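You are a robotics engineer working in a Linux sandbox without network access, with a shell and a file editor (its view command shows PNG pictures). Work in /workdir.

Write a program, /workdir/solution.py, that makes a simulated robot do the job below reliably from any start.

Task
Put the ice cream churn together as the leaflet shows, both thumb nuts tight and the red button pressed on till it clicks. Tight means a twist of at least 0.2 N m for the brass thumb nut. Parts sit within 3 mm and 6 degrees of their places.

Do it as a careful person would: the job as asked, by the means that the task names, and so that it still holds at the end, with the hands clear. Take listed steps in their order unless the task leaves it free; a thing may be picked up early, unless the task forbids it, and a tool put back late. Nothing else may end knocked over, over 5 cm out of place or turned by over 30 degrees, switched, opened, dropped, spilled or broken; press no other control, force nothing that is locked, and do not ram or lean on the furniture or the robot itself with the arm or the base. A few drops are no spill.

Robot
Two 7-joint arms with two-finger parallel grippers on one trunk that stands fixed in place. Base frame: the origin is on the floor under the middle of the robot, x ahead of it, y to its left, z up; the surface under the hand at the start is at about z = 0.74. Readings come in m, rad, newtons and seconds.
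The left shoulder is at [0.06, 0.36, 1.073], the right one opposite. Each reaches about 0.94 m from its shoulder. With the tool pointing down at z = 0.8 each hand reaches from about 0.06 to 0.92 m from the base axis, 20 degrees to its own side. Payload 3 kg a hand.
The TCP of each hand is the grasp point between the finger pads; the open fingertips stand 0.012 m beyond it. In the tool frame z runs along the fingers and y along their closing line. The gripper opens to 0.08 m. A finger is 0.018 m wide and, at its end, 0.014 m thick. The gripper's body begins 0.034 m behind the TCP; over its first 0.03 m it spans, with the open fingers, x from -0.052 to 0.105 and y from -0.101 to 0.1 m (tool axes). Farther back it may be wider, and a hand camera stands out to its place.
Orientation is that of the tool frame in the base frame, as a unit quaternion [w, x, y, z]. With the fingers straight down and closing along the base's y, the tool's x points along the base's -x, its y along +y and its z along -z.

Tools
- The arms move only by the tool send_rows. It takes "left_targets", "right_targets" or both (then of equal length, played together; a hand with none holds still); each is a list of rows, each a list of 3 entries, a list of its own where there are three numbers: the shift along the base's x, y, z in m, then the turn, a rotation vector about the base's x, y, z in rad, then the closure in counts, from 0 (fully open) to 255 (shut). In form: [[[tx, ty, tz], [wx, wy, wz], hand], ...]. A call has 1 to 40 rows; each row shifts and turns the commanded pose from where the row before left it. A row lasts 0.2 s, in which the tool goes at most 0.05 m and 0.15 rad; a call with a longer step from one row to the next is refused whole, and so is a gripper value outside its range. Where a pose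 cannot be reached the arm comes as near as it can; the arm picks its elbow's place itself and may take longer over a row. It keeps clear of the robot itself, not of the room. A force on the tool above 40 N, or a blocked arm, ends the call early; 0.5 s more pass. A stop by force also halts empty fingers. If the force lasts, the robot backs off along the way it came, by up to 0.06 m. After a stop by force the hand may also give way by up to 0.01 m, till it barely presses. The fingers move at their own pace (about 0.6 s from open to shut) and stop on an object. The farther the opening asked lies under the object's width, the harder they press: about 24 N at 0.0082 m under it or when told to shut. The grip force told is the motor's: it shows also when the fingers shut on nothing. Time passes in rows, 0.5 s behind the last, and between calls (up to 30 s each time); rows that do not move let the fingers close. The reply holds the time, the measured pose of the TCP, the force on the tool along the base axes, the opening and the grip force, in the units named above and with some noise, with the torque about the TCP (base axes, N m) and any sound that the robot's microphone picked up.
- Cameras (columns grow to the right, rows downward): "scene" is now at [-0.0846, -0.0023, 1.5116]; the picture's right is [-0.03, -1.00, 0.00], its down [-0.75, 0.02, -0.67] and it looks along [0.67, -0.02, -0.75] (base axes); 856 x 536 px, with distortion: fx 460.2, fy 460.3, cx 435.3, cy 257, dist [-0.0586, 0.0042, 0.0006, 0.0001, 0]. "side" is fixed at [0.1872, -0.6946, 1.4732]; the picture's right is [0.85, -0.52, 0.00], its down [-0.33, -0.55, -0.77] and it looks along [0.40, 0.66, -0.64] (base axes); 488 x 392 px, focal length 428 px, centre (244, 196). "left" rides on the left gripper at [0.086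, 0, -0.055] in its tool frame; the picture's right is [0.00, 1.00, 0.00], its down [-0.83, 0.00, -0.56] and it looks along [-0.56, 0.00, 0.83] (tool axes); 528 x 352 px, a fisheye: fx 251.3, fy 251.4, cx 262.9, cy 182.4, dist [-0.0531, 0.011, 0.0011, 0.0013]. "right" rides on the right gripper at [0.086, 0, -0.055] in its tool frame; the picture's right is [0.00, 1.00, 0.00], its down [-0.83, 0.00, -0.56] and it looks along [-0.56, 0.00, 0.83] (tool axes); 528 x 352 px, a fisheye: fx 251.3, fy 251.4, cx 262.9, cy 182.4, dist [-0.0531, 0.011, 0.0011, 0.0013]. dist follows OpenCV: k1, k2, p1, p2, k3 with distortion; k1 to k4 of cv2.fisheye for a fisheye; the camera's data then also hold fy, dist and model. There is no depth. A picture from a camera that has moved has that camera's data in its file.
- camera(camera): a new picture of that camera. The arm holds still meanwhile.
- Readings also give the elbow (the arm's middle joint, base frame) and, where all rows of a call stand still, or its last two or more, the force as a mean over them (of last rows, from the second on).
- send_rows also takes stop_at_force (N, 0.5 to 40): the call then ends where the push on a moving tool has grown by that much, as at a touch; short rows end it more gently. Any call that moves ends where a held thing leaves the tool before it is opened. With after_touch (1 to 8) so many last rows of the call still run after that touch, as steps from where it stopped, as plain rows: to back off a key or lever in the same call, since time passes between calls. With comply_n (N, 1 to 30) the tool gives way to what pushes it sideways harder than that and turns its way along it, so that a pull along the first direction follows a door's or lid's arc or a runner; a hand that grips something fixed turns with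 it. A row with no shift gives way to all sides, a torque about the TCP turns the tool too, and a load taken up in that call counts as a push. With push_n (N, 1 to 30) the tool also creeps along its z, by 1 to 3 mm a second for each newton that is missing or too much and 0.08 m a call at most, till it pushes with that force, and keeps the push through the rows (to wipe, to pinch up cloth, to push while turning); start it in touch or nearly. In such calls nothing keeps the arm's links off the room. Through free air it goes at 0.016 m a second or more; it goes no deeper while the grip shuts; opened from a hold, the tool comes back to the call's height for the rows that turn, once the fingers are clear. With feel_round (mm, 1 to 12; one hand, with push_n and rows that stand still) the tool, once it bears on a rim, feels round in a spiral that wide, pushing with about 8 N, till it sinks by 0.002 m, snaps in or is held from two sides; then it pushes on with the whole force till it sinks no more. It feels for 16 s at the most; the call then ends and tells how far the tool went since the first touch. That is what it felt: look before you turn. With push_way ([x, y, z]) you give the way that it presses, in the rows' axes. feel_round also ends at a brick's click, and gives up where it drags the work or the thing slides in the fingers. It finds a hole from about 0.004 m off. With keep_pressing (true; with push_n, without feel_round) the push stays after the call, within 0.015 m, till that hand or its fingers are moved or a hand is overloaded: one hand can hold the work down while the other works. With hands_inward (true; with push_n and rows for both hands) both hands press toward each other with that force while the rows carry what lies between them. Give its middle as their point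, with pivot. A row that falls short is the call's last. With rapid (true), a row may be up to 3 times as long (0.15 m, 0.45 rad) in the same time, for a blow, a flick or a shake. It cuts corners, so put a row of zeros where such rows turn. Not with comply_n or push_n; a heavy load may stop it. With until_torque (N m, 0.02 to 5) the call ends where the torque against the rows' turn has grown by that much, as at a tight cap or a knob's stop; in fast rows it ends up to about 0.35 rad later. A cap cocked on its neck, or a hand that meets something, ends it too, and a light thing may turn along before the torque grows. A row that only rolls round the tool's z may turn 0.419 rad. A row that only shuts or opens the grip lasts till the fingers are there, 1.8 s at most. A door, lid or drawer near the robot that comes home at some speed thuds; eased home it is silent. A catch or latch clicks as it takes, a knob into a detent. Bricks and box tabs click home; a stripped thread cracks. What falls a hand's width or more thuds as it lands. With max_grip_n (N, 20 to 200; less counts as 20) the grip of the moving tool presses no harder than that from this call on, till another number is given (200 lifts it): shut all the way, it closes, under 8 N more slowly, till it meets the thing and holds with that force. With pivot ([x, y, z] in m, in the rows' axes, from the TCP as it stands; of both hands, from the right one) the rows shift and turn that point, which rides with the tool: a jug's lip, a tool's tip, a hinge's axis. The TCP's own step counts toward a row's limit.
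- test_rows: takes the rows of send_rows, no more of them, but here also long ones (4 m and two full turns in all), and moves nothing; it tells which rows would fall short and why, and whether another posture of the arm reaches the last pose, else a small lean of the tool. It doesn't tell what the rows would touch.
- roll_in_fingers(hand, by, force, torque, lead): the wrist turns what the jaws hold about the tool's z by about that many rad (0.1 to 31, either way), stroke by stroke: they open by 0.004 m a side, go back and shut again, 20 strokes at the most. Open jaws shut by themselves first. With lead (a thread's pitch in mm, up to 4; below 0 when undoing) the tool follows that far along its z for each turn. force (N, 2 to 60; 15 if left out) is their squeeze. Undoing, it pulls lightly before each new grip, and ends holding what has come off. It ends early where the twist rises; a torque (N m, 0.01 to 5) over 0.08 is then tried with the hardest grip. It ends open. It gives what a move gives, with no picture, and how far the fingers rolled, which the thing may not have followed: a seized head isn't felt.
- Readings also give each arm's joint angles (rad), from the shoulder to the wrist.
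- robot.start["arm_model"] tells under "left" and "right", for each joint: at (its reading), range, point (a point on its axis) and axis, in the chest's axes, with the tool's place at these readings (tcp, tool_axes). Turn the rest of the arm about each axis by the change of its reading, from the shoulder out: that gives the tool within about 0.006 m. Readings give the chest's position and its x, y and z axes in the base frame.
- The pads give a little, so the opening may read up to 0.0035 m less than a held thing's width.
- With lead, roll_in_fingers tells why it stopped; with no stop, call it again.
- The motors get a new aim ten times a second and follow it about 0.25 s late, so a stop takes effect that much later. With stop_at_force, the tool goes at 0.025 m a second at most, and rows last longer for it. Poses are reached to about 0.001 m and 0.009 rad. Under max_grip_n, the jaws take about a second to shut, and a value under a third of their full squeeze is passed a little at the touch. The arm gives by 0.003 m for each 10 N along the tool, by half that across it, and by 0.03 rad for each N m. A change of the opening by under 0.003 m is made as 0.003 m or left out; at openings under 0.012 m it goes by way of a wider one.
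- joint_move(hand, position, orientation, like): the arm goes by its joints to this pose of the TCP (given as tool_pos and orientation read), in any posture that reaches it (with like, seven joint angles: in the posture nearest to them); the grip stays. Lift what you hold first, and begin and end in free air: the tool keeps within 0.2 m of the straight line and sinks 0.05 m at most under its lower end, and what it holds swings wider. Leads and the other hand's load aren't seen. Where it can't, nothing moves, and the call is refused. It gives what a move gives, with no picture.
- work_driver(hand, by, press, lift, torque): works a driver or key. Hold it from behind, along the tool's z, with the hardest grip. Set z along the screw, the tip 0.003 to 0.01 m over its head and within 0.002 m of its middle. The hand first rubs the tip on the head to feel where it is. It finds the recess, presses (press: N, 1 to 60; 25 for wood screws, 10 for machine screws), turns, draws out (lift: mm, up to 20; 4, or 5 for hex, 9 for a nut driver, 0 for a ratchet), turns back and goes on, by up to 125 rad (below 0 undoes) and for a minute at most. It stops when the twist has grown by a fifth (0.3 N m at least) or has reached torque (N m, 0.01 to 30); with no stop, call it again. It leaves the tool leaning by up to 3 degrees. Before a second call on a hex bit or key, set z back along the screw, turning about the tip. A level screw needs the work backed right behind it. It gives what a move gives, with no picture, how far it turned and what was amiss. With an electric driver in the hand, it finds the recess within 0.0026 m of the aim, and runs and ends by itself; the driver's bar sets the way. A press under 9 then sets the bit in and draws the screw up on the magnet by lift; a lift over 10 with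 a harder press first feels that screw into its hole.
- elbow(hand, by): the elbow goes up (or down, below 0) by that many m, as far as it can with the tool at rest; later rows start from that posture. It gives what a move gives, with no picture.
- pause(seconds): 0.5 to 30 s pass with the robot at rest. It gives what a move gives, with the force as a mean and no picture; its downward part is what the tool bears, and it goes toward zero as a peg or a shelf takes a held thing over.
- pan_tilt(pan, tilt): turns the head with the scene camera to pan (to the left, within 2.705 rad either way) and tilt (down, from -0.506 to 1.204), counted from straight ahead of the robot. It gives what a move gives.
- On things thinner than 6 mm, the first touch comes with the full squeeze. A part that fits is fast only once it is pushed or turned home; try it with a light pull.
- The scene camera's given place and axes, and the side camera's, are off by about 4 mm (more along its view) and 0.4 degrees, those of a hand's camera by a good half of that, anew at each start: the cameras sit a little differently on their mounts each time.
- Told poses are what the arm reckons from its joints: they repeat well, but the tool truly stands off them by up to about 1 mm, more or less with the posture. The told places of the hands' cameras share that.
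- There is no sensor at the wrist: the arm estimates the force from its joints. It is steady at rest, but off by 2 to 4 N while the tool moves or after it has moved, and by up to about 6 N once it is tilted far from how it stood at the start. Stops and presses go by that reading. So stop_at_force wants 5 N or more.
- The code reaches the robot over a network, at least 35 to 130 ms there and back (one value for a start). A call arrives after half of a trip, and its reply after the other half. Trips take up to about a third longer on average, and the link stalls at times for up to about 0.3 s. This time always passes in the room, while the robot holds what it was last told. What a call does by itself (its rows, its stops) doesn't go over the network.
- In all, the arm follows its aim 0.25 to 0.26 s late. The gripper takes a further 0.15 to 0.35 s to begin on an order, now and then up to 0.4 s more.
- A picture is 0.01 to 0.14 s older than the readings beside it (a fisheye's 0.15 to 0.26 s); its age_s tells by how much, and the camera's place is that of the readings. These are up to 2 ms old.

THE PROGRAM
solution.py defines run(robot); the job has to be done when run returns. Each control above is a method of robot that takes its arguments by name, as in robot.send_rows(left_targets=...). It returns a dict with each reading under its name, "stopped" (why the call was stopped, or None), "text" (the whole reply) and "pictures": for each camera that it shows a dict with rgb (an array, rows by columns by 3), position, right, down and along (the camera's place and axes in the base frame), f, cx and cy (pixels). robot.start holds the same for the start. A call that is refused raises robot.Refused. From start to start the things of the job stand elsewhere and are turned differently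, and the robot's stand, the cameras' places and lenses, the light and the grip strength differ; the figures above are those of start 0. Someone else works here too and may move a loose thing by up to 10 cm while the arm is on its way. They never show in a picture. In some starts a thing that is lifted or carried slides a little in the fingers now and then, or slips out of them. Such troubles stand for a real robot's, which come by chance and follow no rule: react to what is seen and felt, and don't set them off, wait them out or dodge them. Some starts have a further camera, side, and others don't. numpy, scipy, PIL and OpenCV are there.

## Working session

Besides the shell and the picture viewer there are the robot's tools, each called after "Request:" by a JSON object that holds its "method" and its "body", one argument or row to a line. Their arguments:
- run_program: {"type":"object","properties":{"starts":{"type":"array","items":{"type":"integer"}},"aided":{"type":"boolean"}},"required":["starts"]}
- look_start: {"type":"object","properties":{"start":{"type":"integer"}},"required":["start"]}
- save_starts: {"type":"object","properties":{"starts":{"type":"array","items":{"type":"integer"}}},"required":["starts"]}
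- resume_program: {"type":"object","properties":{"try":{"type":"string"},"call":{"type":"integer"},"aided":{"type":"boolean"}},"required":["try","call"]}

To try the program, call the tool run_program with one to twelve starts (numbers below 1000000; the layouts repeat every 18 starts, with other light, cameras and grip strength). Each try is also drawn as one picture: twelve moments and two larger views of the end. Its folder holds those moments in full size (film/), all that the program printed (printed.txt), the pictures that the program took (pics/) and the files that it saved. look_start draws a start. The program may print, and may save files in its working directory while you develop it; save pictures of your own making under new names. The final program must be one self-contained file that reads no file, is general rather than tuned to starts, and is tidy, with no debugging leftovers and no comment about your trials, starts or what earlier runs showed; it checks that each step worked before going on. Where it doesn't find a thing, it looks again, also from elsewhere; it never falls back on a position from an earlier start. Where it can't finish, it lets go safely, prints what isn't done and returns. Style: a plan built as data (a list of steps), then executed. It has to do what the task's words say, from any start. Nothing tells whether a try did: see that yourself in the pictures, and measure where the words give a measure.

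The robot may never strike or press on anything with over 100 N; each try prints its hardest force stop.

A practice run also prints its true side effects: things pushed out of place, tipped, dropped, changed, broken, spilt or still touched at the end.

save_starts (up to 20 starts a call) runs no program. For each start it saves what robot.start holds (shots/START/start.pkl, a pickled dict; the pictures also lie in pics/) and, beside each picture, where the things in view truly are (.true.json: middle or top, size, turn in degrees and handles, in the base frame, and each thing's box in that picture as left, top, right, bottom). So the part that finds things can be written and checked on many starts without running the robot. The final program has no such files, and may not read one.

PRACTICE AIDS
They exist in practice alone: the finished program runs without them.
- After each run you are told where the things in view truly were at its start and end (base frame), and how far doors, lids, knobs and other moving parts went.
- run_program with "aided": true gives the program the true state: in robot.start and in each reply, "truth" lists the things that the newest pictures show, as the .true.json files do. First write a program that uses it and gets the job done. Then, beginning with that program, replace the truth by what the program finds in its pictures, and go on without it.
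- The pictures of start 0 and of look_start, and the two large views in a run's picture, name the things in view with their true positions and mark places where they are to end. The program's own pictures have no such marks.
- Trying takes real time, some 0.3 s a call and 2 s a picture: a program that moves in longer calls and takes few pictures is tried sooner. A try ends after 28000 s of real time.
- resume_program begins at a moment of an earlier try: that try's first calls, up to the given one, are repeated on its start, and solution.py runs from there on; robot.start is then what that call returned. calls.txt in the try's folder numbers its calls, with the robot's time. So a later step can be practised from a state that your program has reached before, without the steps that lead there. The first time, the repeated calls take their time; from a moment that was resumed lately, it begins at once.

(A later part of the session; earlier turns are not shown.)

View /workdir/view/m0.png

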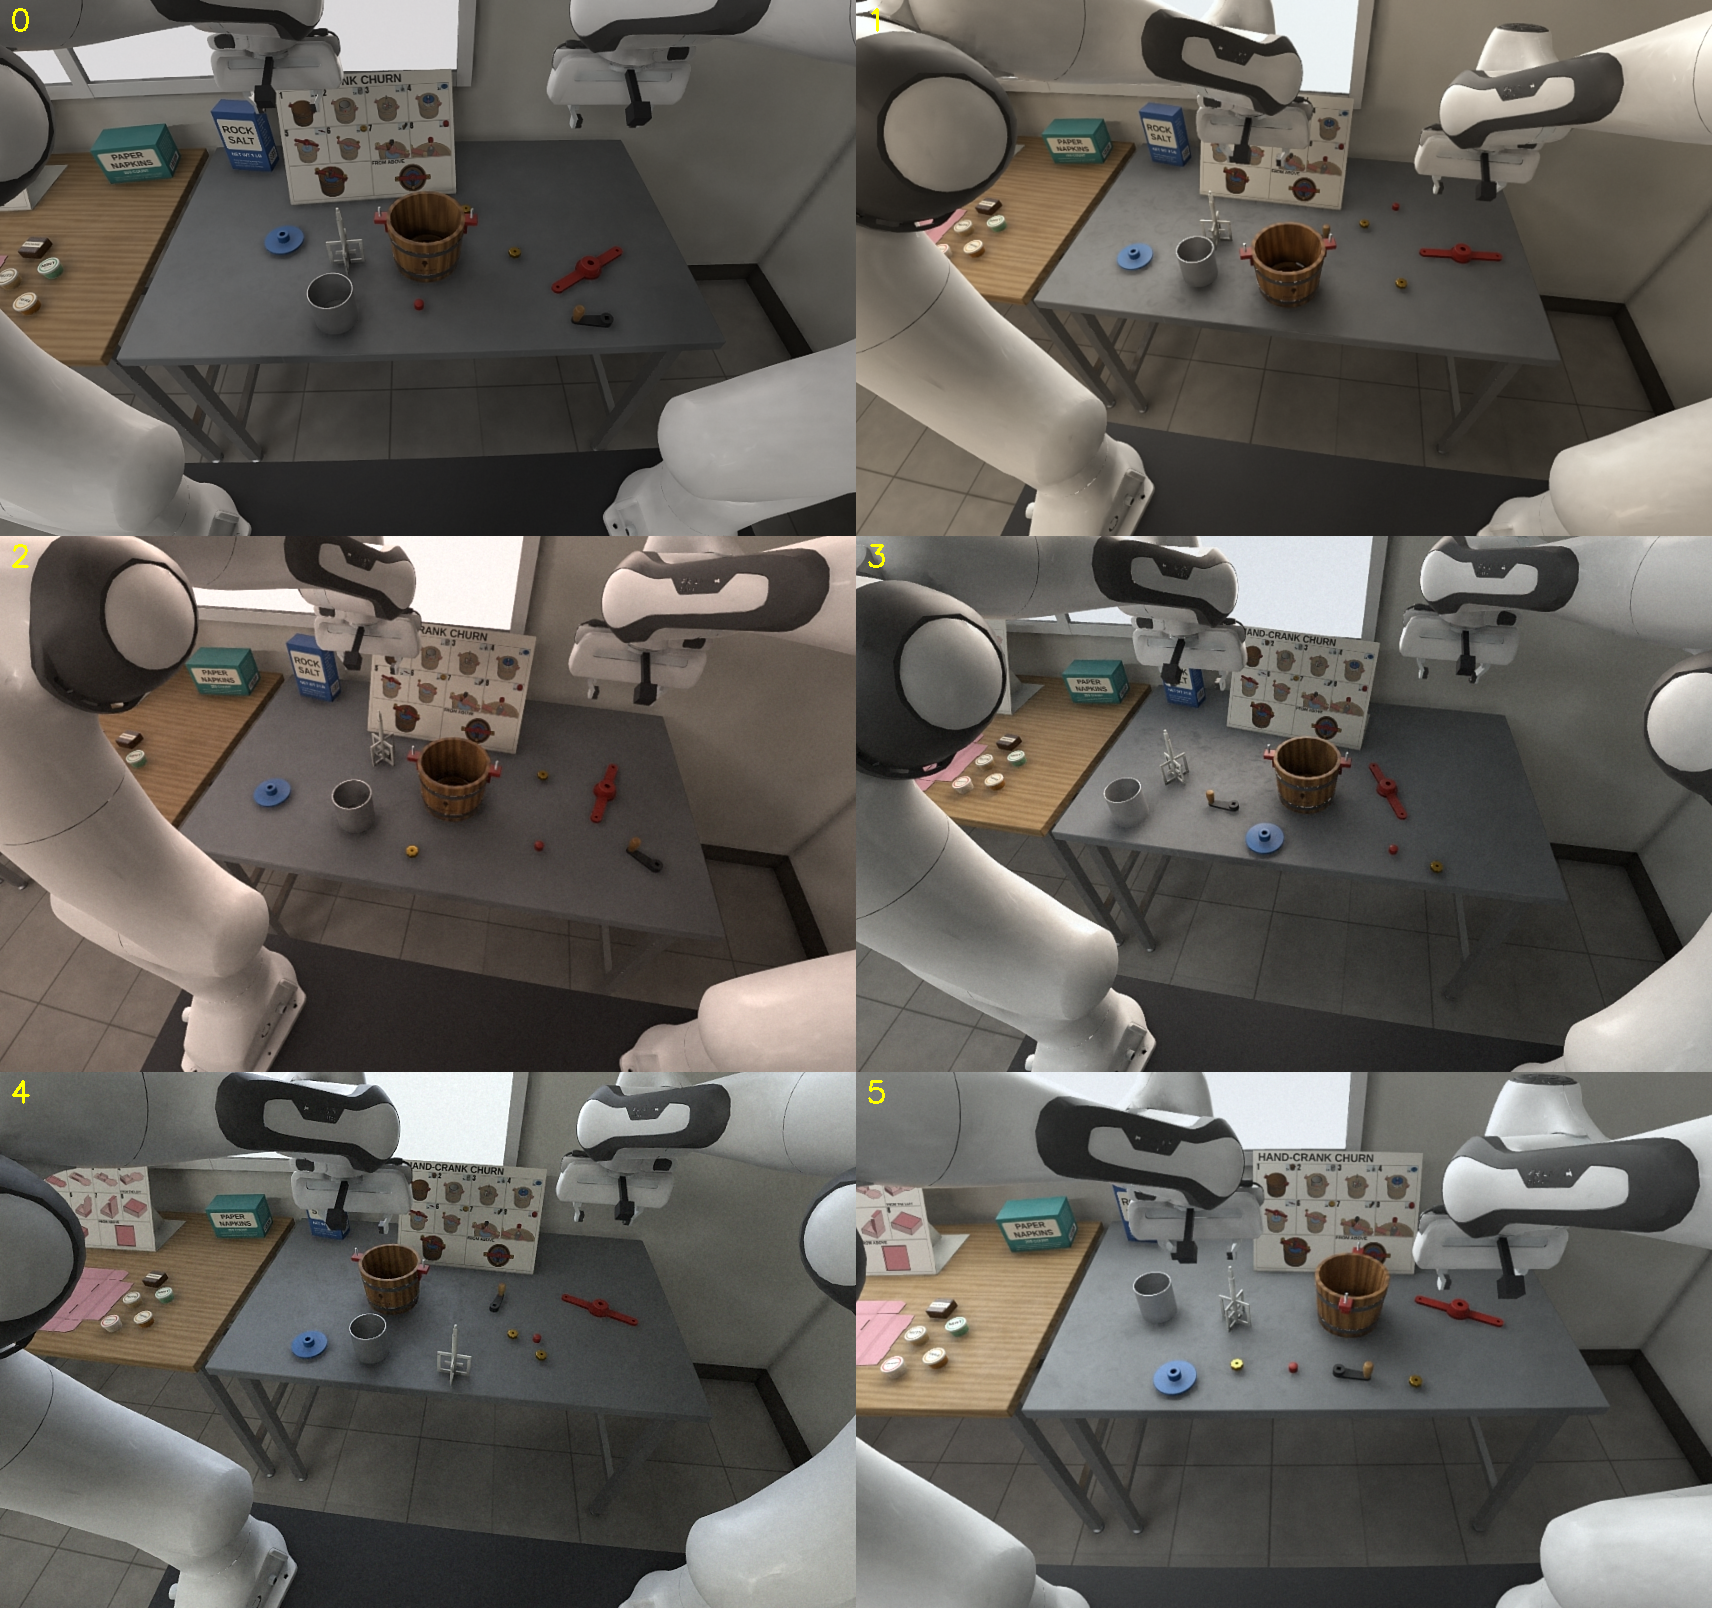

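```bash
cd /workdir; cat > dev/base.py <<'E'
import numpy as np, cv2, pickle, time
from scipy.spatial.transform import Rotation as Rot
def R_of(q): return Rot.from_quat([q[1],q[2],q[3],q[0]]).as_matrix()
def q_of(R):
    q=Rot.from_matrix(R).as_quat(); return [float(q[3]),float(q[0]),float(q[1]),float(q[2])]
DOWN=np.diag([-1.,1,-1])
def Rz(a): return Rot.from_rotvec([0,0,a]).as_matrix()
def Ry(a): return Rot.from_rotvec([0,a,0]).as_matrix()
def ori(yaw,pitch=0): return Rz(yaw)@Ry(pitch)@DOWN
CAM=np.array([.086,0,-.055]); ALONG=np.array([-.5615,0,.8275])
class Bot:
    def __init__(s,robot):
        s.r=robot; s.last=robot.start; s.g={'left':0,'right':0}; s.n=0
        s.p={h:np.array(s.last[h+'_tool_pos']) for h in s.g}; s.R={h:R_of(s.last[h+'_orientation']) for h in s.g}
    def sync(s,h):
        s.p[h]=np.array(s.last[h+'_tool_pos']); s.R[h]=R_of(s.last[h+'_orientation'])
    def rows(s,h,rows,show=False,**k):
        s.last=s.r.send_rows(**{h+'_targets':rows},**k)
        if show or s.last['stopped']: s.show(h)
        s.sync(h); return s.last
    def show(s,h,tag=''):
        o='left' if h=='right' else 'right'
        print(tag,' | '.join(l for l in s.last['text'].split('\n') if not l.startswith((o,'chest','head',h+'_elbow'))))
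    def go(s,h,p=None,R=None,g=None,step=.04,rs=.14,**k):
        if p is None: p=s.p[h]
        if R is None: R=s.R[h]
        if g is not None: s.g[h]=g
        d=np.array(p)-s.p[h]; w=Rot.from_matrix(R@s.R[h].T).as_rotvec()
        n=int(max(1,np.ceil(np.linalg.norm(d)/step),np.ceil(np.linalg.norm(w)/rs)))
        row=[(d/n).tolist(),(w/n).tolist(),s.g[h]]
        while n>0:
            r=s.rows(h,[row]*min(n,40),**k); n-=40
            if r['stopped']: break
        return r
    def view(s,h,pt,dist,yaw,pitch):
        R=ori(yaw,pitch); p=np.array(pt)-R@(CAM+ALONG*dist)
        s.go(h,p,R); return s.pic(h)
    def pic(s,c,name=None):
        r=s.r.camera(camera=c); s.n+=1
        pickle.dump(r,open(f'{name or "p%03d"%s.n}.pkl','wb')); return r
def truth(r):
    T={}
    for t in r['truth']: T.setdefault(t['name'],[]).append(t)
    return T
E
cat dev/base.py - > solution.py <<'E'
def run(robot):
    import os; print(os.getcwd(), os.listdir('.'))
    b=Bot(robot); print(robot.start['truth']); T=truth(robot.start)
    print([m for m in dir(robot) if not m.startswith('_')])
    b.go('right',[.45,-.45,1.1])
    print(b.last.keys(), b.last['pictures'].keys())
    b.go('left',[.55,.13,1.1])
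    r=b.view('left',[.88,.127,.88],.33,0,-.35); print(r['text'],r.keys())
    for z,x in((.95,.92),(.87,.88)):
        for y in (.27,.175,.08,-.02):
            b.view('left',[x,y,z],.19,0,-.3)
    b.go('left',[.6,.2,1.1],ori(0))
    c=lambda n,i=0:np.array(T[n][i]['centre'])
    for n,d in (('wooden churn pail',.24),('churn can',.17),('churn paddle',.2),('blue can lid',.15)):
        b.go('left',[*c(n)[:2],1.03],ori(0))
        b.view('left',c(n),d+.02,0,0.59)
        b.view('left',c(n),d,0,0)
        b.go('left',[*c(n)[:2],1.03],ori(0))
    b.go('left',[.45,.45,1.1],ori(0))
    for n,i,d in (('red churn bridge',0,.16),('churn crank',0,.15),('brass thumb nut',1,.13),('red crank button',0,.13)):
        b.go('right',[*c(n,i)[:2],1.03],ori(0))
        if 'button' not in n: b.view('right',c(n,i),d,0,0.59)
        b.view('right',c(n,i),d,0,0)
        b.go('right',[*c(n,i)[:2],1.03],ori(0))
E
```

```text
(no output)
```

Request:
{"method": "run_program", "body": {
  "starts": [0],
  "aided": true
}}

```text
start 0: the program ran to its end; ended at 80 s after 68 calls; force stops 1, the hardest at 40 N; side effects: none; picture: runs/002_start0/film.png
truly, at the start (base frame, m): wooden churn pail middle [0.604, -0.009, 0.815], turned -93.0 degrees; churn can middle [0.448, 0.176, 0.784], turned -94.0 degrees; churn paddle middle [0.594, 0.167, 0.821], turned 4.0 degrees; blue can lid middle [0.662, 0.321, 0.754], turned 48.0 degrees; red churn bridge middle [0.555, -0.365, 0.753], turned 122.0 degrees; churn crank middle [0.419, -0.337, 0.762], turned 84.0 degrees; brass thumb nut middle [0.749, -0.109, 0.748], turned 43.0 degrees; brass thumb nut middle [0.602, -0.207, 0.748], turned -104.0 degrees; red crank button middle [0.469, 0.01, 0.748], turned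 -49.0 degrees; churn leaflet middle [0.901, 0.127, 0.873], turned -86.0 degrees
truly, at the end (base frame, m): wooden churn pail middle [0.599, -0.009, 0.815], turned -98.0 degrees; churn can middle [0.448, 0.176, 0.784], turned -94.0 degrees; churn paddle middle [0.594, 0.167, 0.821], turned 4.0 degrees; blue can lid middle [0.662, 0.321, 0.754], turned 48.0 degrees; red churn bridge middle [0.555, -0.365, 0.753], turned 122.0 degrees; churn crank middle [0.419, -0.337, 0.762], turned 84.0 degrees; brass thumb nut middle [0.749, -0.109, 0.748], turned 43.0 degrees; brass thumb nut middle [0.602, -0.207, 0.748], turned -104.0 degrees; red crank button middle [0.469, 0.01, 0.748], turned -49.0 degrees
9, 0.815], 'size': [0.212, 0.164, 0.15], 'yaw': -93.0, 'tilt': 0, 'foot_top_z': [0.74, 0.89]}, {'name': 'churn can', 'centre': [0.448, 0.176, 0.784], 'size': [0.086, 0.086, 0.088], 'yaw': -94.0, 'tilt': 0, 'foot_top_z': [0.74, 0.828]}, {'name': 'churn paddle', 'centre': [0.594, 0.167, 0.821], 'size': [0.077, 0.077, 0.163], 'yaw': 4.0, 'tilt': 0, 'foot_top_z': [0.74, 0.903]}, {'name': 'blue can lid', 'centre': [0.662, 0.321, 0.754], 'size': [0.09, 0.09, 0.028], 'yaw': 48.0, 'tilt': 0, 'foot_top_z': [0.74, 0.768]}, {'name': 'red churn bridge', 'centre': [0.555, -0.365, 0.753], 'size': [0.212, 0.054, 0.026], 'yaw': 122.0, 'tilt': 0, 'foot_top_z': [0.74, 0.766]}, {'name': 'churn crank', 'centre': [0.419, -0.337, 0.762], 'size': [0.083, 0.025, 0.044], 'yaw': 84.0, 'tilt': 0, 'foot_top_z': [0.74, 0.784]}, {'name': 'brass thumb nut', 'centre': [0.749, -0.109, 0.748], 'size': [0.027, 0.027, 0.016], 'yaw': 43.0, 'tilt': 0, 'foot_top_z': [0.74, 0.756]}, {'name': 'brass thumb nut', 'centre': [0.602, -0.207, 0.748], 'size': [0.027, 0.027, 0.016], 'yaw': -104.0, 'tilt': 0, 'foot_top_z':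 [0.74, 0.756]}, {'name': 'red crank button', 'centre': [0.469, 0.01, 0.748], 'size': [0.02, 0.02, 0.016], 'yaw': -49.0, 'tilt': 0, 'foot_top_z': [0.74, 0.756]}, {'name': 'churn leaflet', 'centre': [0.901, 0.127, 0.873], 'size': [0.42, 0.193, 0.265], 'yaw': -86.0, 'tilt': 0, 'foot_top_z': [0.74, 1.005]}]
['Refused', 'start']
dict_keys(['stopped', 'text', 'clock', 'left_tool_pos', 'left_orientation', 'left_force', 'left_torque', 'left_opening', 'left_grip_force', 'left_joint angles', 'left_elbow', 'right_tool_pos', 'right_orientation', 'right_force', 'right_torque', 'right_opening', 'right_grip_force', 'right_joint angles', 'right_elbow', "right joints allow a turn about the tool's z of", 'chest position', 'chest axes', 'head pan, tilt', 'truth', 'pictures']) dict_keys([])
taken dict_keys(['stopped', 'text', 'taken', 'truth', 'pictures'])
 clock: 77.6 | right_tool_pos: [0.4817, 0.0101, 0.8206] | right_orientation: [0.0, -0.002, 1.0, -0.001] | right_force: [-1.8, -0.5, 1.9] | right_torque: [0.09, -0.23, 0.01] | right_opening: 0.08 | right_grip_force: 0.0 | right_joint angles: [0.464, 0.468, 0.244, 2.169, -0.22, 0.527, 0.869] | right joints allow a turn about the tool's z of: [2.094, -5.061] | stops so far: 1, the hardest at 40 N | stopped in row 6 (right hand): the force on the tool passed its limit at 40 N (the readings are from after the stop); the commanded pose is now the measured one
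```

```bash
cd /workdir; ls runs/002_start0 runs/002_start0/pics; head -c 600 runs/002_start0/printed.txt; echo; head -20 runs/002_start0/calls.txt | cut -c1-200
cat > dev/tile.py <<'E'
import sys,cv2,numpy as np,pickle,os
def load(f):
    if f.endswith('.pkl'):
        r=pickle.load(open(f,'rb')); return list(r['pictures'].values())[0]['rgb'][...,::-1].copy()
    return cv2.imread(f)
out,cols,sc,rot=sys.argv[1],int(sys.argv[2]),float(sys.argv[3]),int(sys.argv[4])
ims=[]
for f in sys.argv[5:]:
    im=load(f)
    if rot: im=im[::-1,::-1]
    im=cv2.resize(im,None,fx=sc,fy=sc,interpolation=cv2.INTER_CUBIC if sc>1 else cv2.INTER_AREA)
    cv2.putText(im,os.path.basename(f),(5,18),0,.6,(0,255,255),1); ims.append(im)
H=max(i.shape[0] for i in ims);W=max(i.shape[1] for i in ims)
ims=[np.pad(i,((0,H-i.shape[0]),(0,W-i.shape[1]),(0,0))) for i in ims]
while len(ims)%cols: ims.append(ims[0]*0)
cv2.imwrite(out,np.vstack([np.hstack(ims[i:i+cols]) for i in range(0,len(ims),cols)]))
E
cd runs/002_start0; python3 ../../dev/tile.py ../../view/a.png 2 1.6 1 p002.pkl p004.pkl p006.pkl p009.pkl
```

```text
runs/002_start0:
calls.txt
film
film.png
p001.pkl
p002.pkl
p003.pkl
p004.pkl
p005.pkl
p006.pkl
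p007.pkl
p008.pkl
p009.pkl
p010.pkl
p011.pkl
p012.pkl
p013.pkl
p014.pkl
p015.pkl
p016.pkl
p017.pkl
p018.pkl
p019.pkl
p020.pkl
p021.pkl
p022.pkl
p023.pkl
p024.pkl
pics
printed.txt
solution.py

runs/002_start0/pics:
000_left.json
000_left.png
000_right.json
000_right.png
000_scene.json
000_scene.png
000_side.json
000_side.png
004_left.json
004_left.png
007_left.json
007_left.png
009_left.json
009_left.png
011_left.json
011_left.png
013_left.json
013_left.png
016_left.json
016_left.png
018_left.json
018_left.png
020_left.json
020_left.png
022_left.json
022_left.png
028_left.json
028_left.png
030_left.json
030_left.png
035_left.json
035_left.png
037_left.json
037_left.png
042_left.json
042_left.png
044_left.json
044_left.png
049_left.json
049_left.png
052_left.json
052_left.png
058_right.json
058_right.png
060_right.json
060_right.png
065_right.json
065_right.png
068_right.json
068_right.png
073_right.json
073_right.png
075_right.json
075_right.png
080_right.json
080_right.png
/workdir/runs/002_start0 ['.link', 'solution.py', 'printed.txt', 'pics']
[{'name': 'wooden churn pail', 'centre': [0.604, -0.009, 0.815], 'size': [0.212, 0.164, 0.15], 'yaw': -93.0, 'tilt': 0, 'foot_top_z': [0.74, 0.89]}, {'name': 'churn can', 'centre': [0.448, 0.176, 0.784], 'size': [0.086, 0.086, 0.088], 'yaw': -94.0, 'tilt': 0, 'foot_top_z': [0.74, 0.828]}, {'name': 'churn paddle', 'centre': [0.594, 0.167, 0.821], 'size': [0.077, 0.077, 0.163], 'yaw': 4.0, 'tilt': 0, 'foot_top_z': [0.74, 0.903]}, {'name': 'blue can lid', 'centre': [0.662, 0.321, 0.754], 'size': [0.09, 0.09, 0.028], 'yaw': 4
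1 1.6 s send_rows
2 3.0 s send_rows
3 4.5 s send_rows
4 4.6 s camera
5 6.6 s send_rows
6 6.7 s camera
7 7.8 s send_rows
8 7.9 s camera
9 9.3 s send_rows
10 9.4 s camera
11 10.2 s send_rows
12 10.3 s camera
13 12.2 s send_rows
14 12.3 s camera
15 13.5 s send_rows
16 13.6 s camera
17 14.8 s send_rows
18 14.9 s camera
19 16.3 s send_rows
20 16.4 s camera
```

View /workdir/view/a.png

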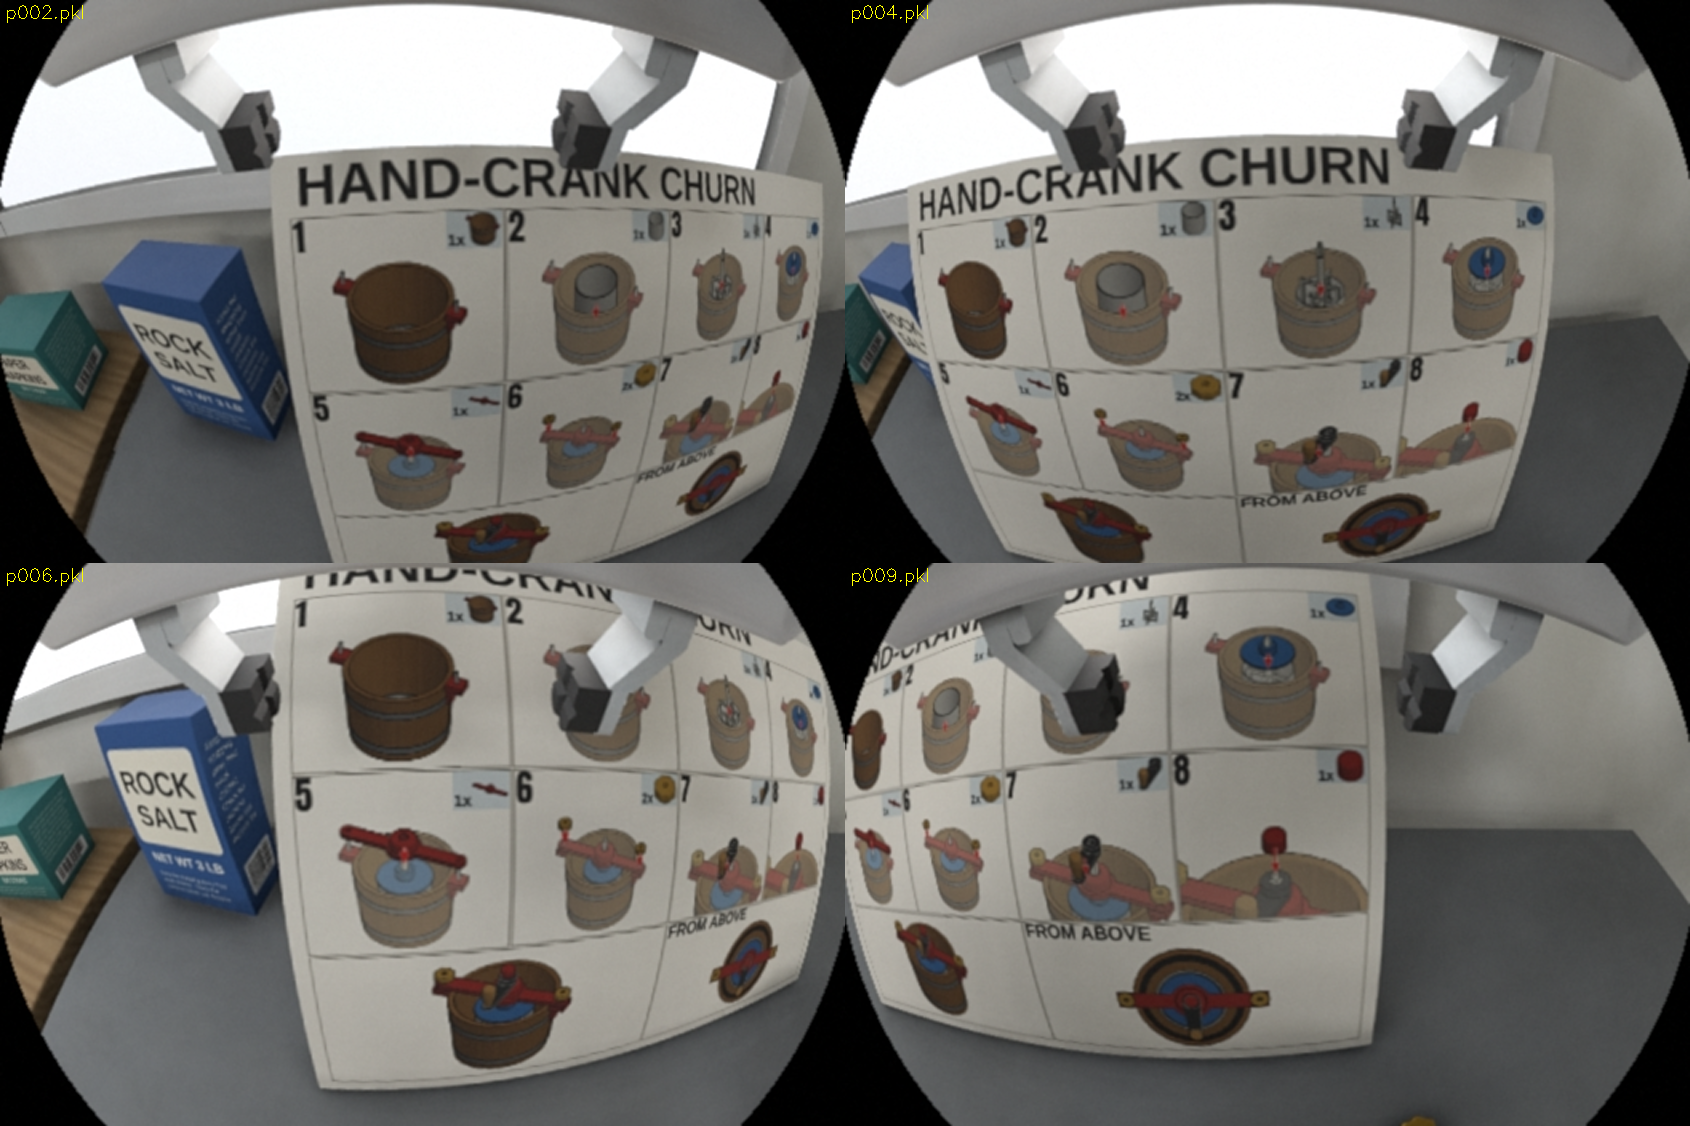

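```bash
cd /workdir/runs/002_start0; python3 ../../dev/tile.py ../../view/a.png 2 1.6 1 p010.pkl p011.pkl p012.pkl p013.pkl p014.pkl p015.pkl
cat > ../../dev/crop.py <<'E'
import sys,cv2,numpy as np,pickle,os
# usage: out cols size file:cx:cy:half ...  (pictures turned by 180 deg after the crop)
def load(f):
    if f.endswith('.pkl'):
        r=pickle.load(open(f,'rb')); return list(r['pictures'].values())[0]['rgb'][...,::-1].copy()
    return cv2.imread(f)
out,cols,S=sys.argv[1],int(sys.argv[2]),int(sys.argv[3])
ims=[]
for a in sys.argv[4:]:
    f,x,y,h=a.split(':'); x,y,h=int(x),int(y),int(h)
    im=np.pad(load(f),((h,h),(h,h),(0,0)))[y:y+2*h,x:x+2*h]
    if 'scene' not in f and 'side' not in f and 'film' not in f: im=im[::-1,::-1]
    im=cv2.resize(im,(S,S),interpolation=cv2.INTER_CUBIC)
    im=(255*(im/255.)**.75).astype(np.uint8)
    cv2.putText(im,os.path.basename(f),(5,18),0,.5,(0,255,255),1); ims.append(im)
while len(ims)%cols: ims.append(ims[0]*0)
cv2.imwrite(out,np.vstack([np.hstack(ims[i:i+cols]) for i in range(0,len(ims),cols)]))
E
python3 ../../dev/crop.py ../../view/b.png 3 500 p016.pkl:263:182:90 p017.pkl:263:182:90 p018.pkl:263:182:150 p019.pkl:263:182:150 p020.pkl:263:182:90 p021.pkl:263:182:90 p022.pkl:263:182:45 p023.pkl:263:182:45 p024.pkl:263:182:60
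```

```text
(no output)
```

View /workdir/view/a.png

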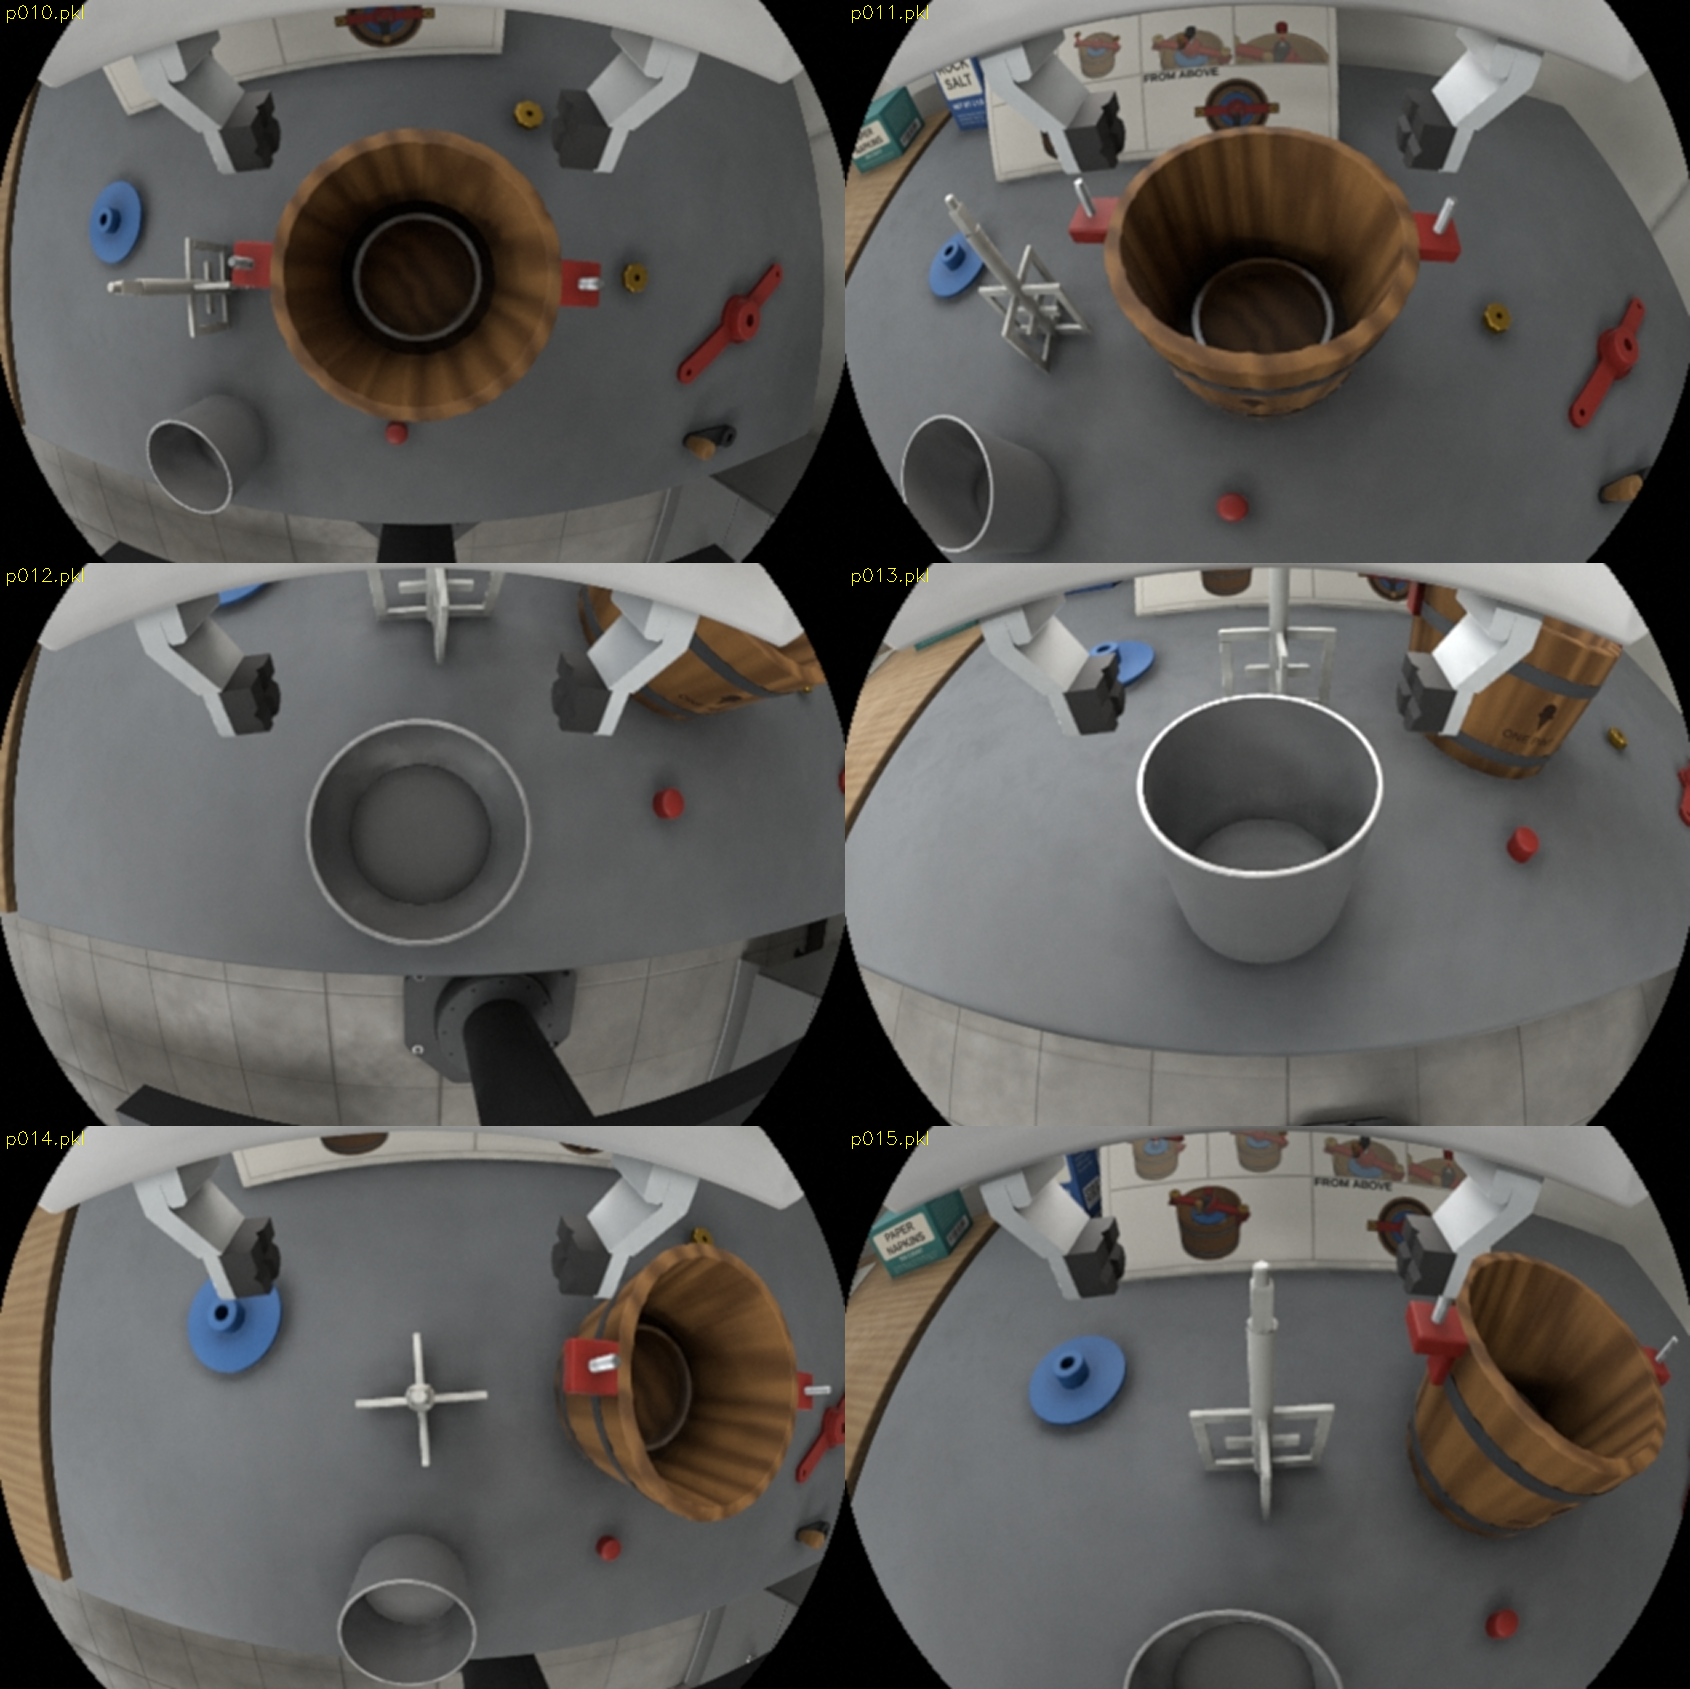

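View /workdir/view/b.png

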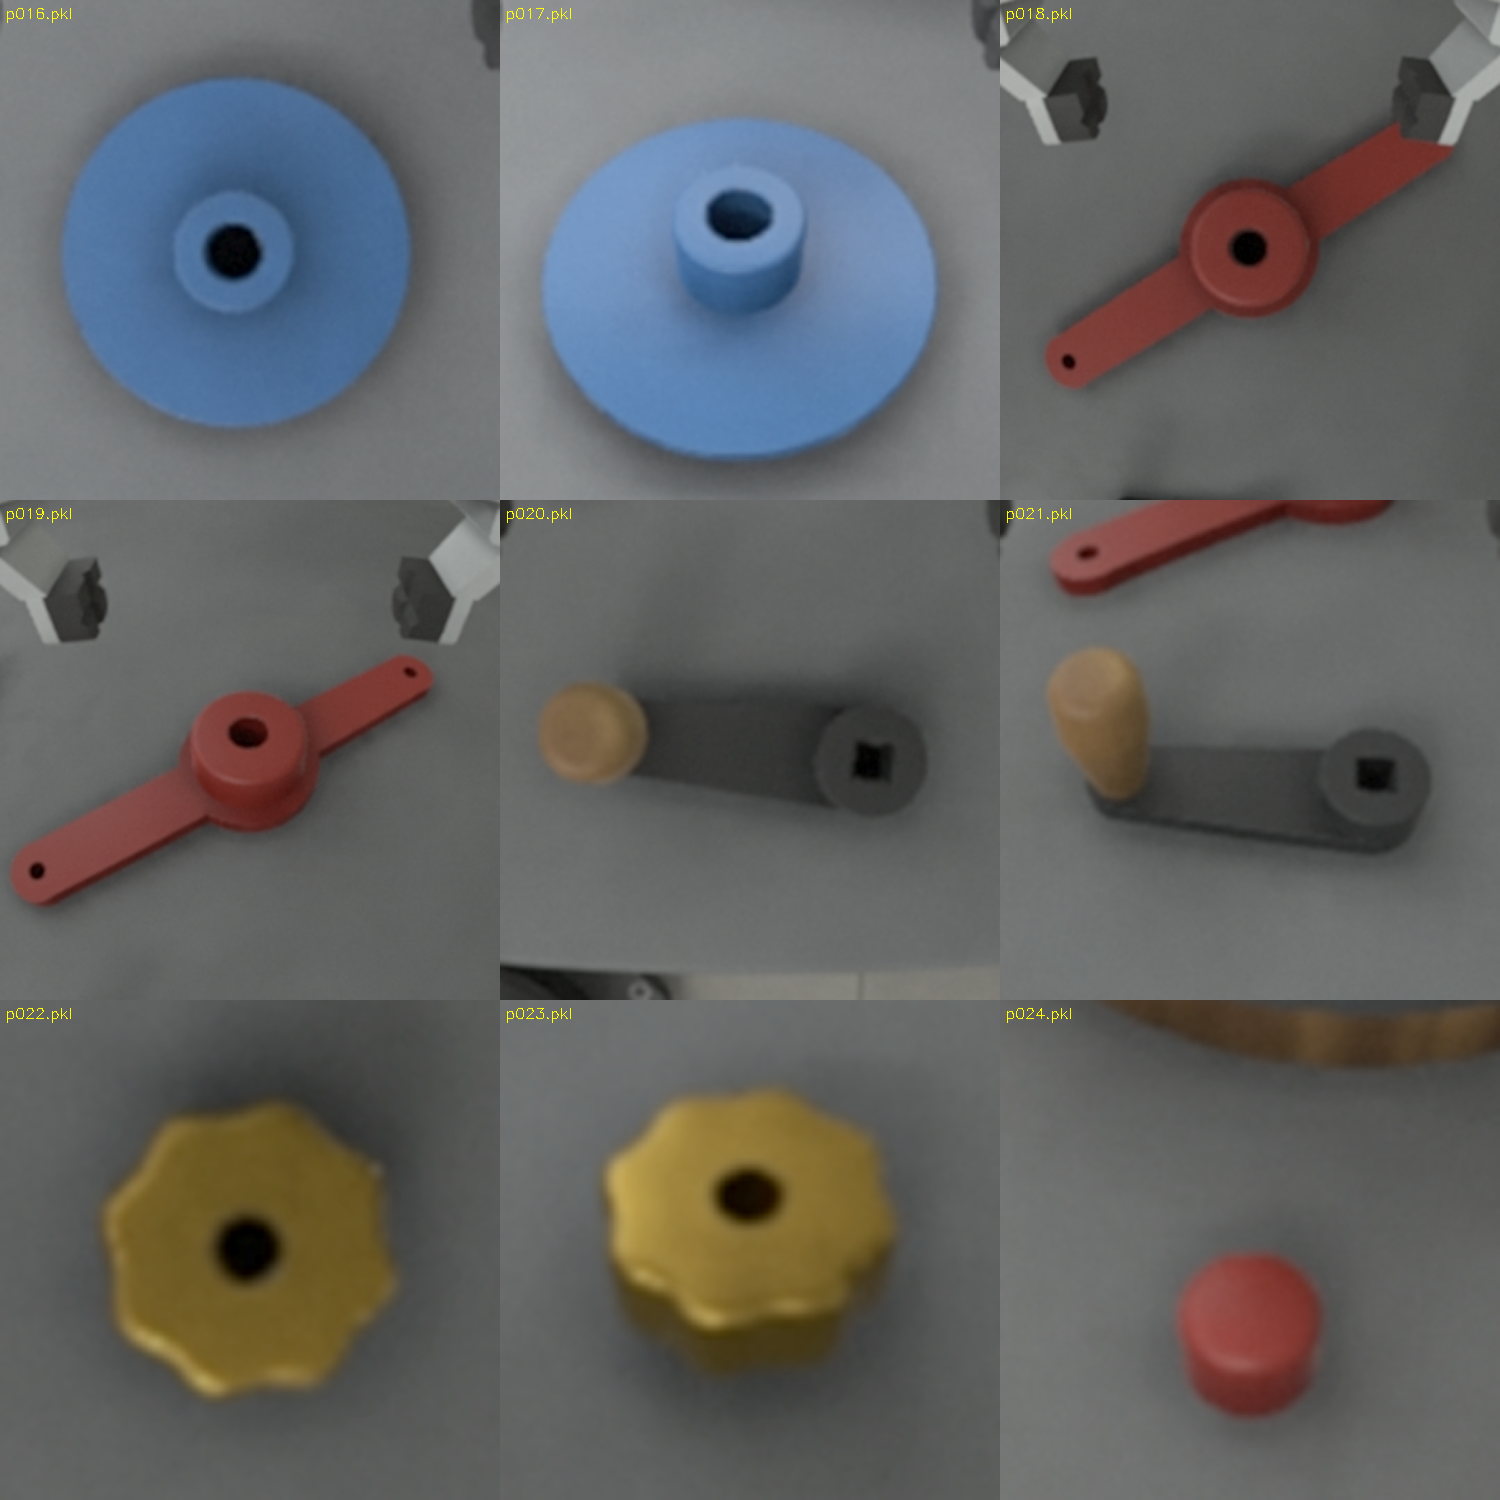

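```bash
cd /workdir; cat dev/base.py - > solution.py <<'E'
def run(robot):
    b=Bot(robot); T=truth(robot.start)
    c=lambda n,i=0:np.array(T[n][i]['centre'])
    b.go('right',[.40,-.5,1.1])
    def v(h,name,pt,d,yaw,pitch):
        R=ori(yaw,pitch); p=np.array(pt)-R@(CAM+ALONG*d); b.go(h,p,R); b.go(h); b.pic(h,name)
    P=c('wooden churn pail'); P[2]=.865
    b.go('left',[P[0],P[1],1.1])
    for i,(yaw,pit,d) in enumerate([(0,0,.2),(.8,0,.18),(1.57,0,.18),(2.2,0.2,.2),(0,.59,.2),(-.8,0,.18),(-1.57,0,.18),(-1.57,-.5,.25)]):
        v('left',f'pail{i}',P,d,yaw,pit)
    P=c('churn paddle'); P[2]=.88
    b.go('left',[P[0],P[1],1.05],ori(0))
    for i,yaw in enumerate([0,.8,1.57,2.3,-.8,-1.57]):
        b.go('left',[P[0],P[1],.925],ori(yaw)); b.go('left'); b.pic('left',f'pad{i}')
    b.go('left',[P[0],P[1],1.0],ori(0))
    S=np.array([.5,.12,1.12])
    def show(name,h,S,zs):
        o='right' if h=='left' else 'left'; sg=1 if h=='left' else -1
        b.go(h,S,ori(0))
        b.pic(h,name+'_own')
        for k,(dz,pit,d) in enumerate(zs):
            R=ori(sg*1.2,pit); pt=S+[0,0,dz]
            b.go(o,pt-R@(CAM+ALONG*.32),R)
            v(o,f'{name}_h{k}',pt,d,sg*1.2,pit)
        b.go(o,pt-R@(CAM+ALONG*.36),R)
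    def pick(h,p,yaw,g0=0):
        b.go(h,[p[0],p[1],1.06],ori(yaw),g=g0); b.go(h,[p[0],p[1],p[2]+.03]); b.go(h,p,step=.01)
        b.go(h,g=255); b.show(h,'grip'); b.go(h,[p[0],p[1],1.08],step=.03); b.show(h,'lifted')
    def put(h,p,yaw):
        b.go(h,[p[0],p[1],1.08],ori(yaw)); b.go(h,[p[0],p[1],p[2]+.02]); b.go(h,np.array(p)-[0,0,.003],stop_at_force=6); b.go(h,g=0); b.go(h,[p[0],p[1],1.06])
    p=c('churn paddle'); p[2]=.885; pick('left',p,0.07); show('pad','left',S,[(-.10,-.97,.17),(-.13,-1.4,.17)]); put('left',p,0.07)
    p=c('blue can lid'); p[2]=.765; pick('left',p,0); show('lid','left',S,[(-.03,-.97,.2),(-.03,-1.5,.18)]); put('left',p,0)
    p=c('churn can'); p[2]=.826; p[1]+=.042; pick('left',p,0,128); show('can','left',S,[(-.07,-.97,.24),(-.09,-1.4,.22)]); put('left',p,0)
    b.go('left',[.4,.45,1.1],ori(0)); b.go('right',[.45,-.4,1.1],ori(0))
    S=np.array([.5,-.12,1.12])
    p=c('red churn bridge'); p[2]=.761; y=np.radians(122-180); pick('right',p,y); show('bri','right',S,[(-.03,-.97,.2),(-.03,-1.5,.2)]); put('right',p,y)
    p=c('brass thumb nut',1); p[2]=.755; y=0; pick('right',p,y); show('nut','right',S,[(-.03,-.97,.19),(-.03,-1.6,.15)]); put('right',p,y)
    p=c('churn crank'); p[2]=.754; y=np.radians(84); p[:2]-=.029*np.array([np.cos(y),np.sin(y)]); y-=np.pi; pick('right',p,y); show('cra','right',S,[(-.03,-.97,.19),(-.03,-1.6,.15)]); put('right',p,y)
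    p=c('red crank button'); p[2]=.755; y=0; pick('right',p,y); show('but','right',S,[(-.03,-.97,.19),(-.03,-1.6,.15)]); put('right',p,y)
E
```

```text
(no output)
```

Request:
{"method": "run_program", "body": {
  "starts": [0],
  "aided": true
}}

```text
start 0: the program ran to its end; ended at 273 s after 195 calls; force stops 7, the hardest at 40 N; side effects: none; picture: runs/003_start0/film.png
truly, at the start (base frame, m): wooden churn pail middle [0.604, -0.009, 0.815], turned -93.0 degrees; churn can middle [0.448, 0.176, 0.784], turned -94.0 degrees; churn paddle middle [0.594, 0.167, 0.821], turned 4.0 degrees; blue can lid middle [0.662, 0.321, 0.754], turned 48.0 degrees; red churn bridge middle [0.555, -0.365, 0.753], turned 122.0 degrees; churn crank middle [0.419, -0.337, 0.762], turned 84.0 degrees; brass thumb nut middle [0.749, -0.109, 0.748], turned 43.0 degrees; brass thumb nut middle [0.602, -0.207, 0.748], turned -104.0 degrees; red crank button middle [0.469, 0.01, 0.748], turned -49.0 degrees; churn leaflet middle [0.901, 0.127, 0.873], turned -86.0 degrees
truly, at the end (base frame, m): wooden churn pail middle [0.606, -0.004, 0.815], turned -92.0 degrees; churn can middle [0.45, 0.177, 0.784], turned -93.0 degrees; churn paddle middle [0.716, 0.059, 0.769], turned 49.0 degrees; blue can lid middle [0.662, 0.32, 0.754], turned 33.0 degrees; red churn bridge middle [0.551, -0.368, 0.753], turned 114.0 degrees; churn crank middle [0.519, -0.156, 0.751], turned -30.0 degrees; brass thumb nut middle [0.749, -0.109, 0.748], turned 43.0 degrees; brass thumb nut middle [0.603, -0.207, 0.748], turned -104.0 degrees; red crank button middle [0.469, 0.009, 0.748], turned -50.0 degrees
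s: [0.4685, 0.0105, 0.755] | right_orientation: [-0.003, 0.001, 1.0, 0.007] | right_force: [-0.5, -0.1, 0.8] | right_mean force: [-0.49, -0.11, 0.67] | right_torque: [0.11, 0.01, -0.04] | right_opening: 0.0191 | right_grip_force: 23.7 | right_joint angles: [0.37, 0.632, 0.318, 2.155, -0.436, 0.412, 1.035] | right joints allow a turn about the tool's z of: [1.396, -5.061] | stops so far: 5, the hardest at 40 N
lifted clock: 248.2 | right_tool_pos: [0.4686, 0.0101, 1.0794] | right_orientation: [-0.003, 0.001, 1.0, 0.008] | right_force: [0.1, -0.3, -1.9] | right_torque: [0.09, -0.09, -0.2] | right_opening: 0.0191 | right_grip_force: 23.5 | right_joint angles: [0.192, 0.0, 0.539, 2.047, 0.017, 1.086, 0.726] | right joints allow a turn about the tool's z of: [1.222, -4.363] | stops so far: 5, the hardest at 40 N
 clock: 262.9 | right_tool_pos: [0.4709, 0.0086, 0.9016] | right_orientation: [0.0, 0.003, 1.0, 0.012] | right_force: [0.9, -1.1, -1.2] | right_torque: [0.0, -0.07, -0.08] | right_opening: 0.0191 | right_grip_force: 24.0 | right_joint angles: [0.183, 0.295, 0.543, 2.22, -0.216, 0.661, 0.881] | right joints allow a turn about the tool's z of: [1.222, -5.061] | stops so far: 6, the hardest at 40 N | stopped in row 7 (right hand): the force on the tool passed its limit at 40 N (the readings are from after the stop); the commanded pose is now the measured one
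 clock: 269.8 | right_tool_pos: [0.4687, 0.0093, 0.7554] | right_orientation: [0.0, 0.003, 1.0, 0.011] | right_force: [-0.8, -1.2, 0.2] | right_torque: [0.14, -0.19, 0.02] | right_opening: 0.0191 | right_grip_force: 24.0 | right_joint angles: [0.36, 0.63, 0.323, 2.164, -0.452, 0.394, 1.049] | right joints allow a turn about the tool's z of: [1.396, -5.061] | stops so far: 6, the hardest at 40 N | stopped in row 4 (right hand): the force on the tool changed by as much as was asked; the commanded pose now lies on the row's line, as far along as the tool got
 clock: 273.0 | right_tool_pos: [0.4687, 0.0086, 0.9205] | right_orientation: [0.002, 0.003, 1.0, 0.014] | right_force: [2.2, -4.8, -4.2] | right_torque: [0.07, 0.0, -0.3] | right_opening: 0.08 | right_grip_force: 0.0 | right_joint angles: [0.201, 0.25, 0.529, 2.22, -0.164, 0.693, 0.846] | right joints allow a turn about the tool's z of: [1.222, -5.061] | stops so far: 7, the hardest at 40 N | stopped in row 6 (left hand): the force on the tool passed its limit at 40 N (the readings are from after the stop); the commanded pose is now the measured one
```

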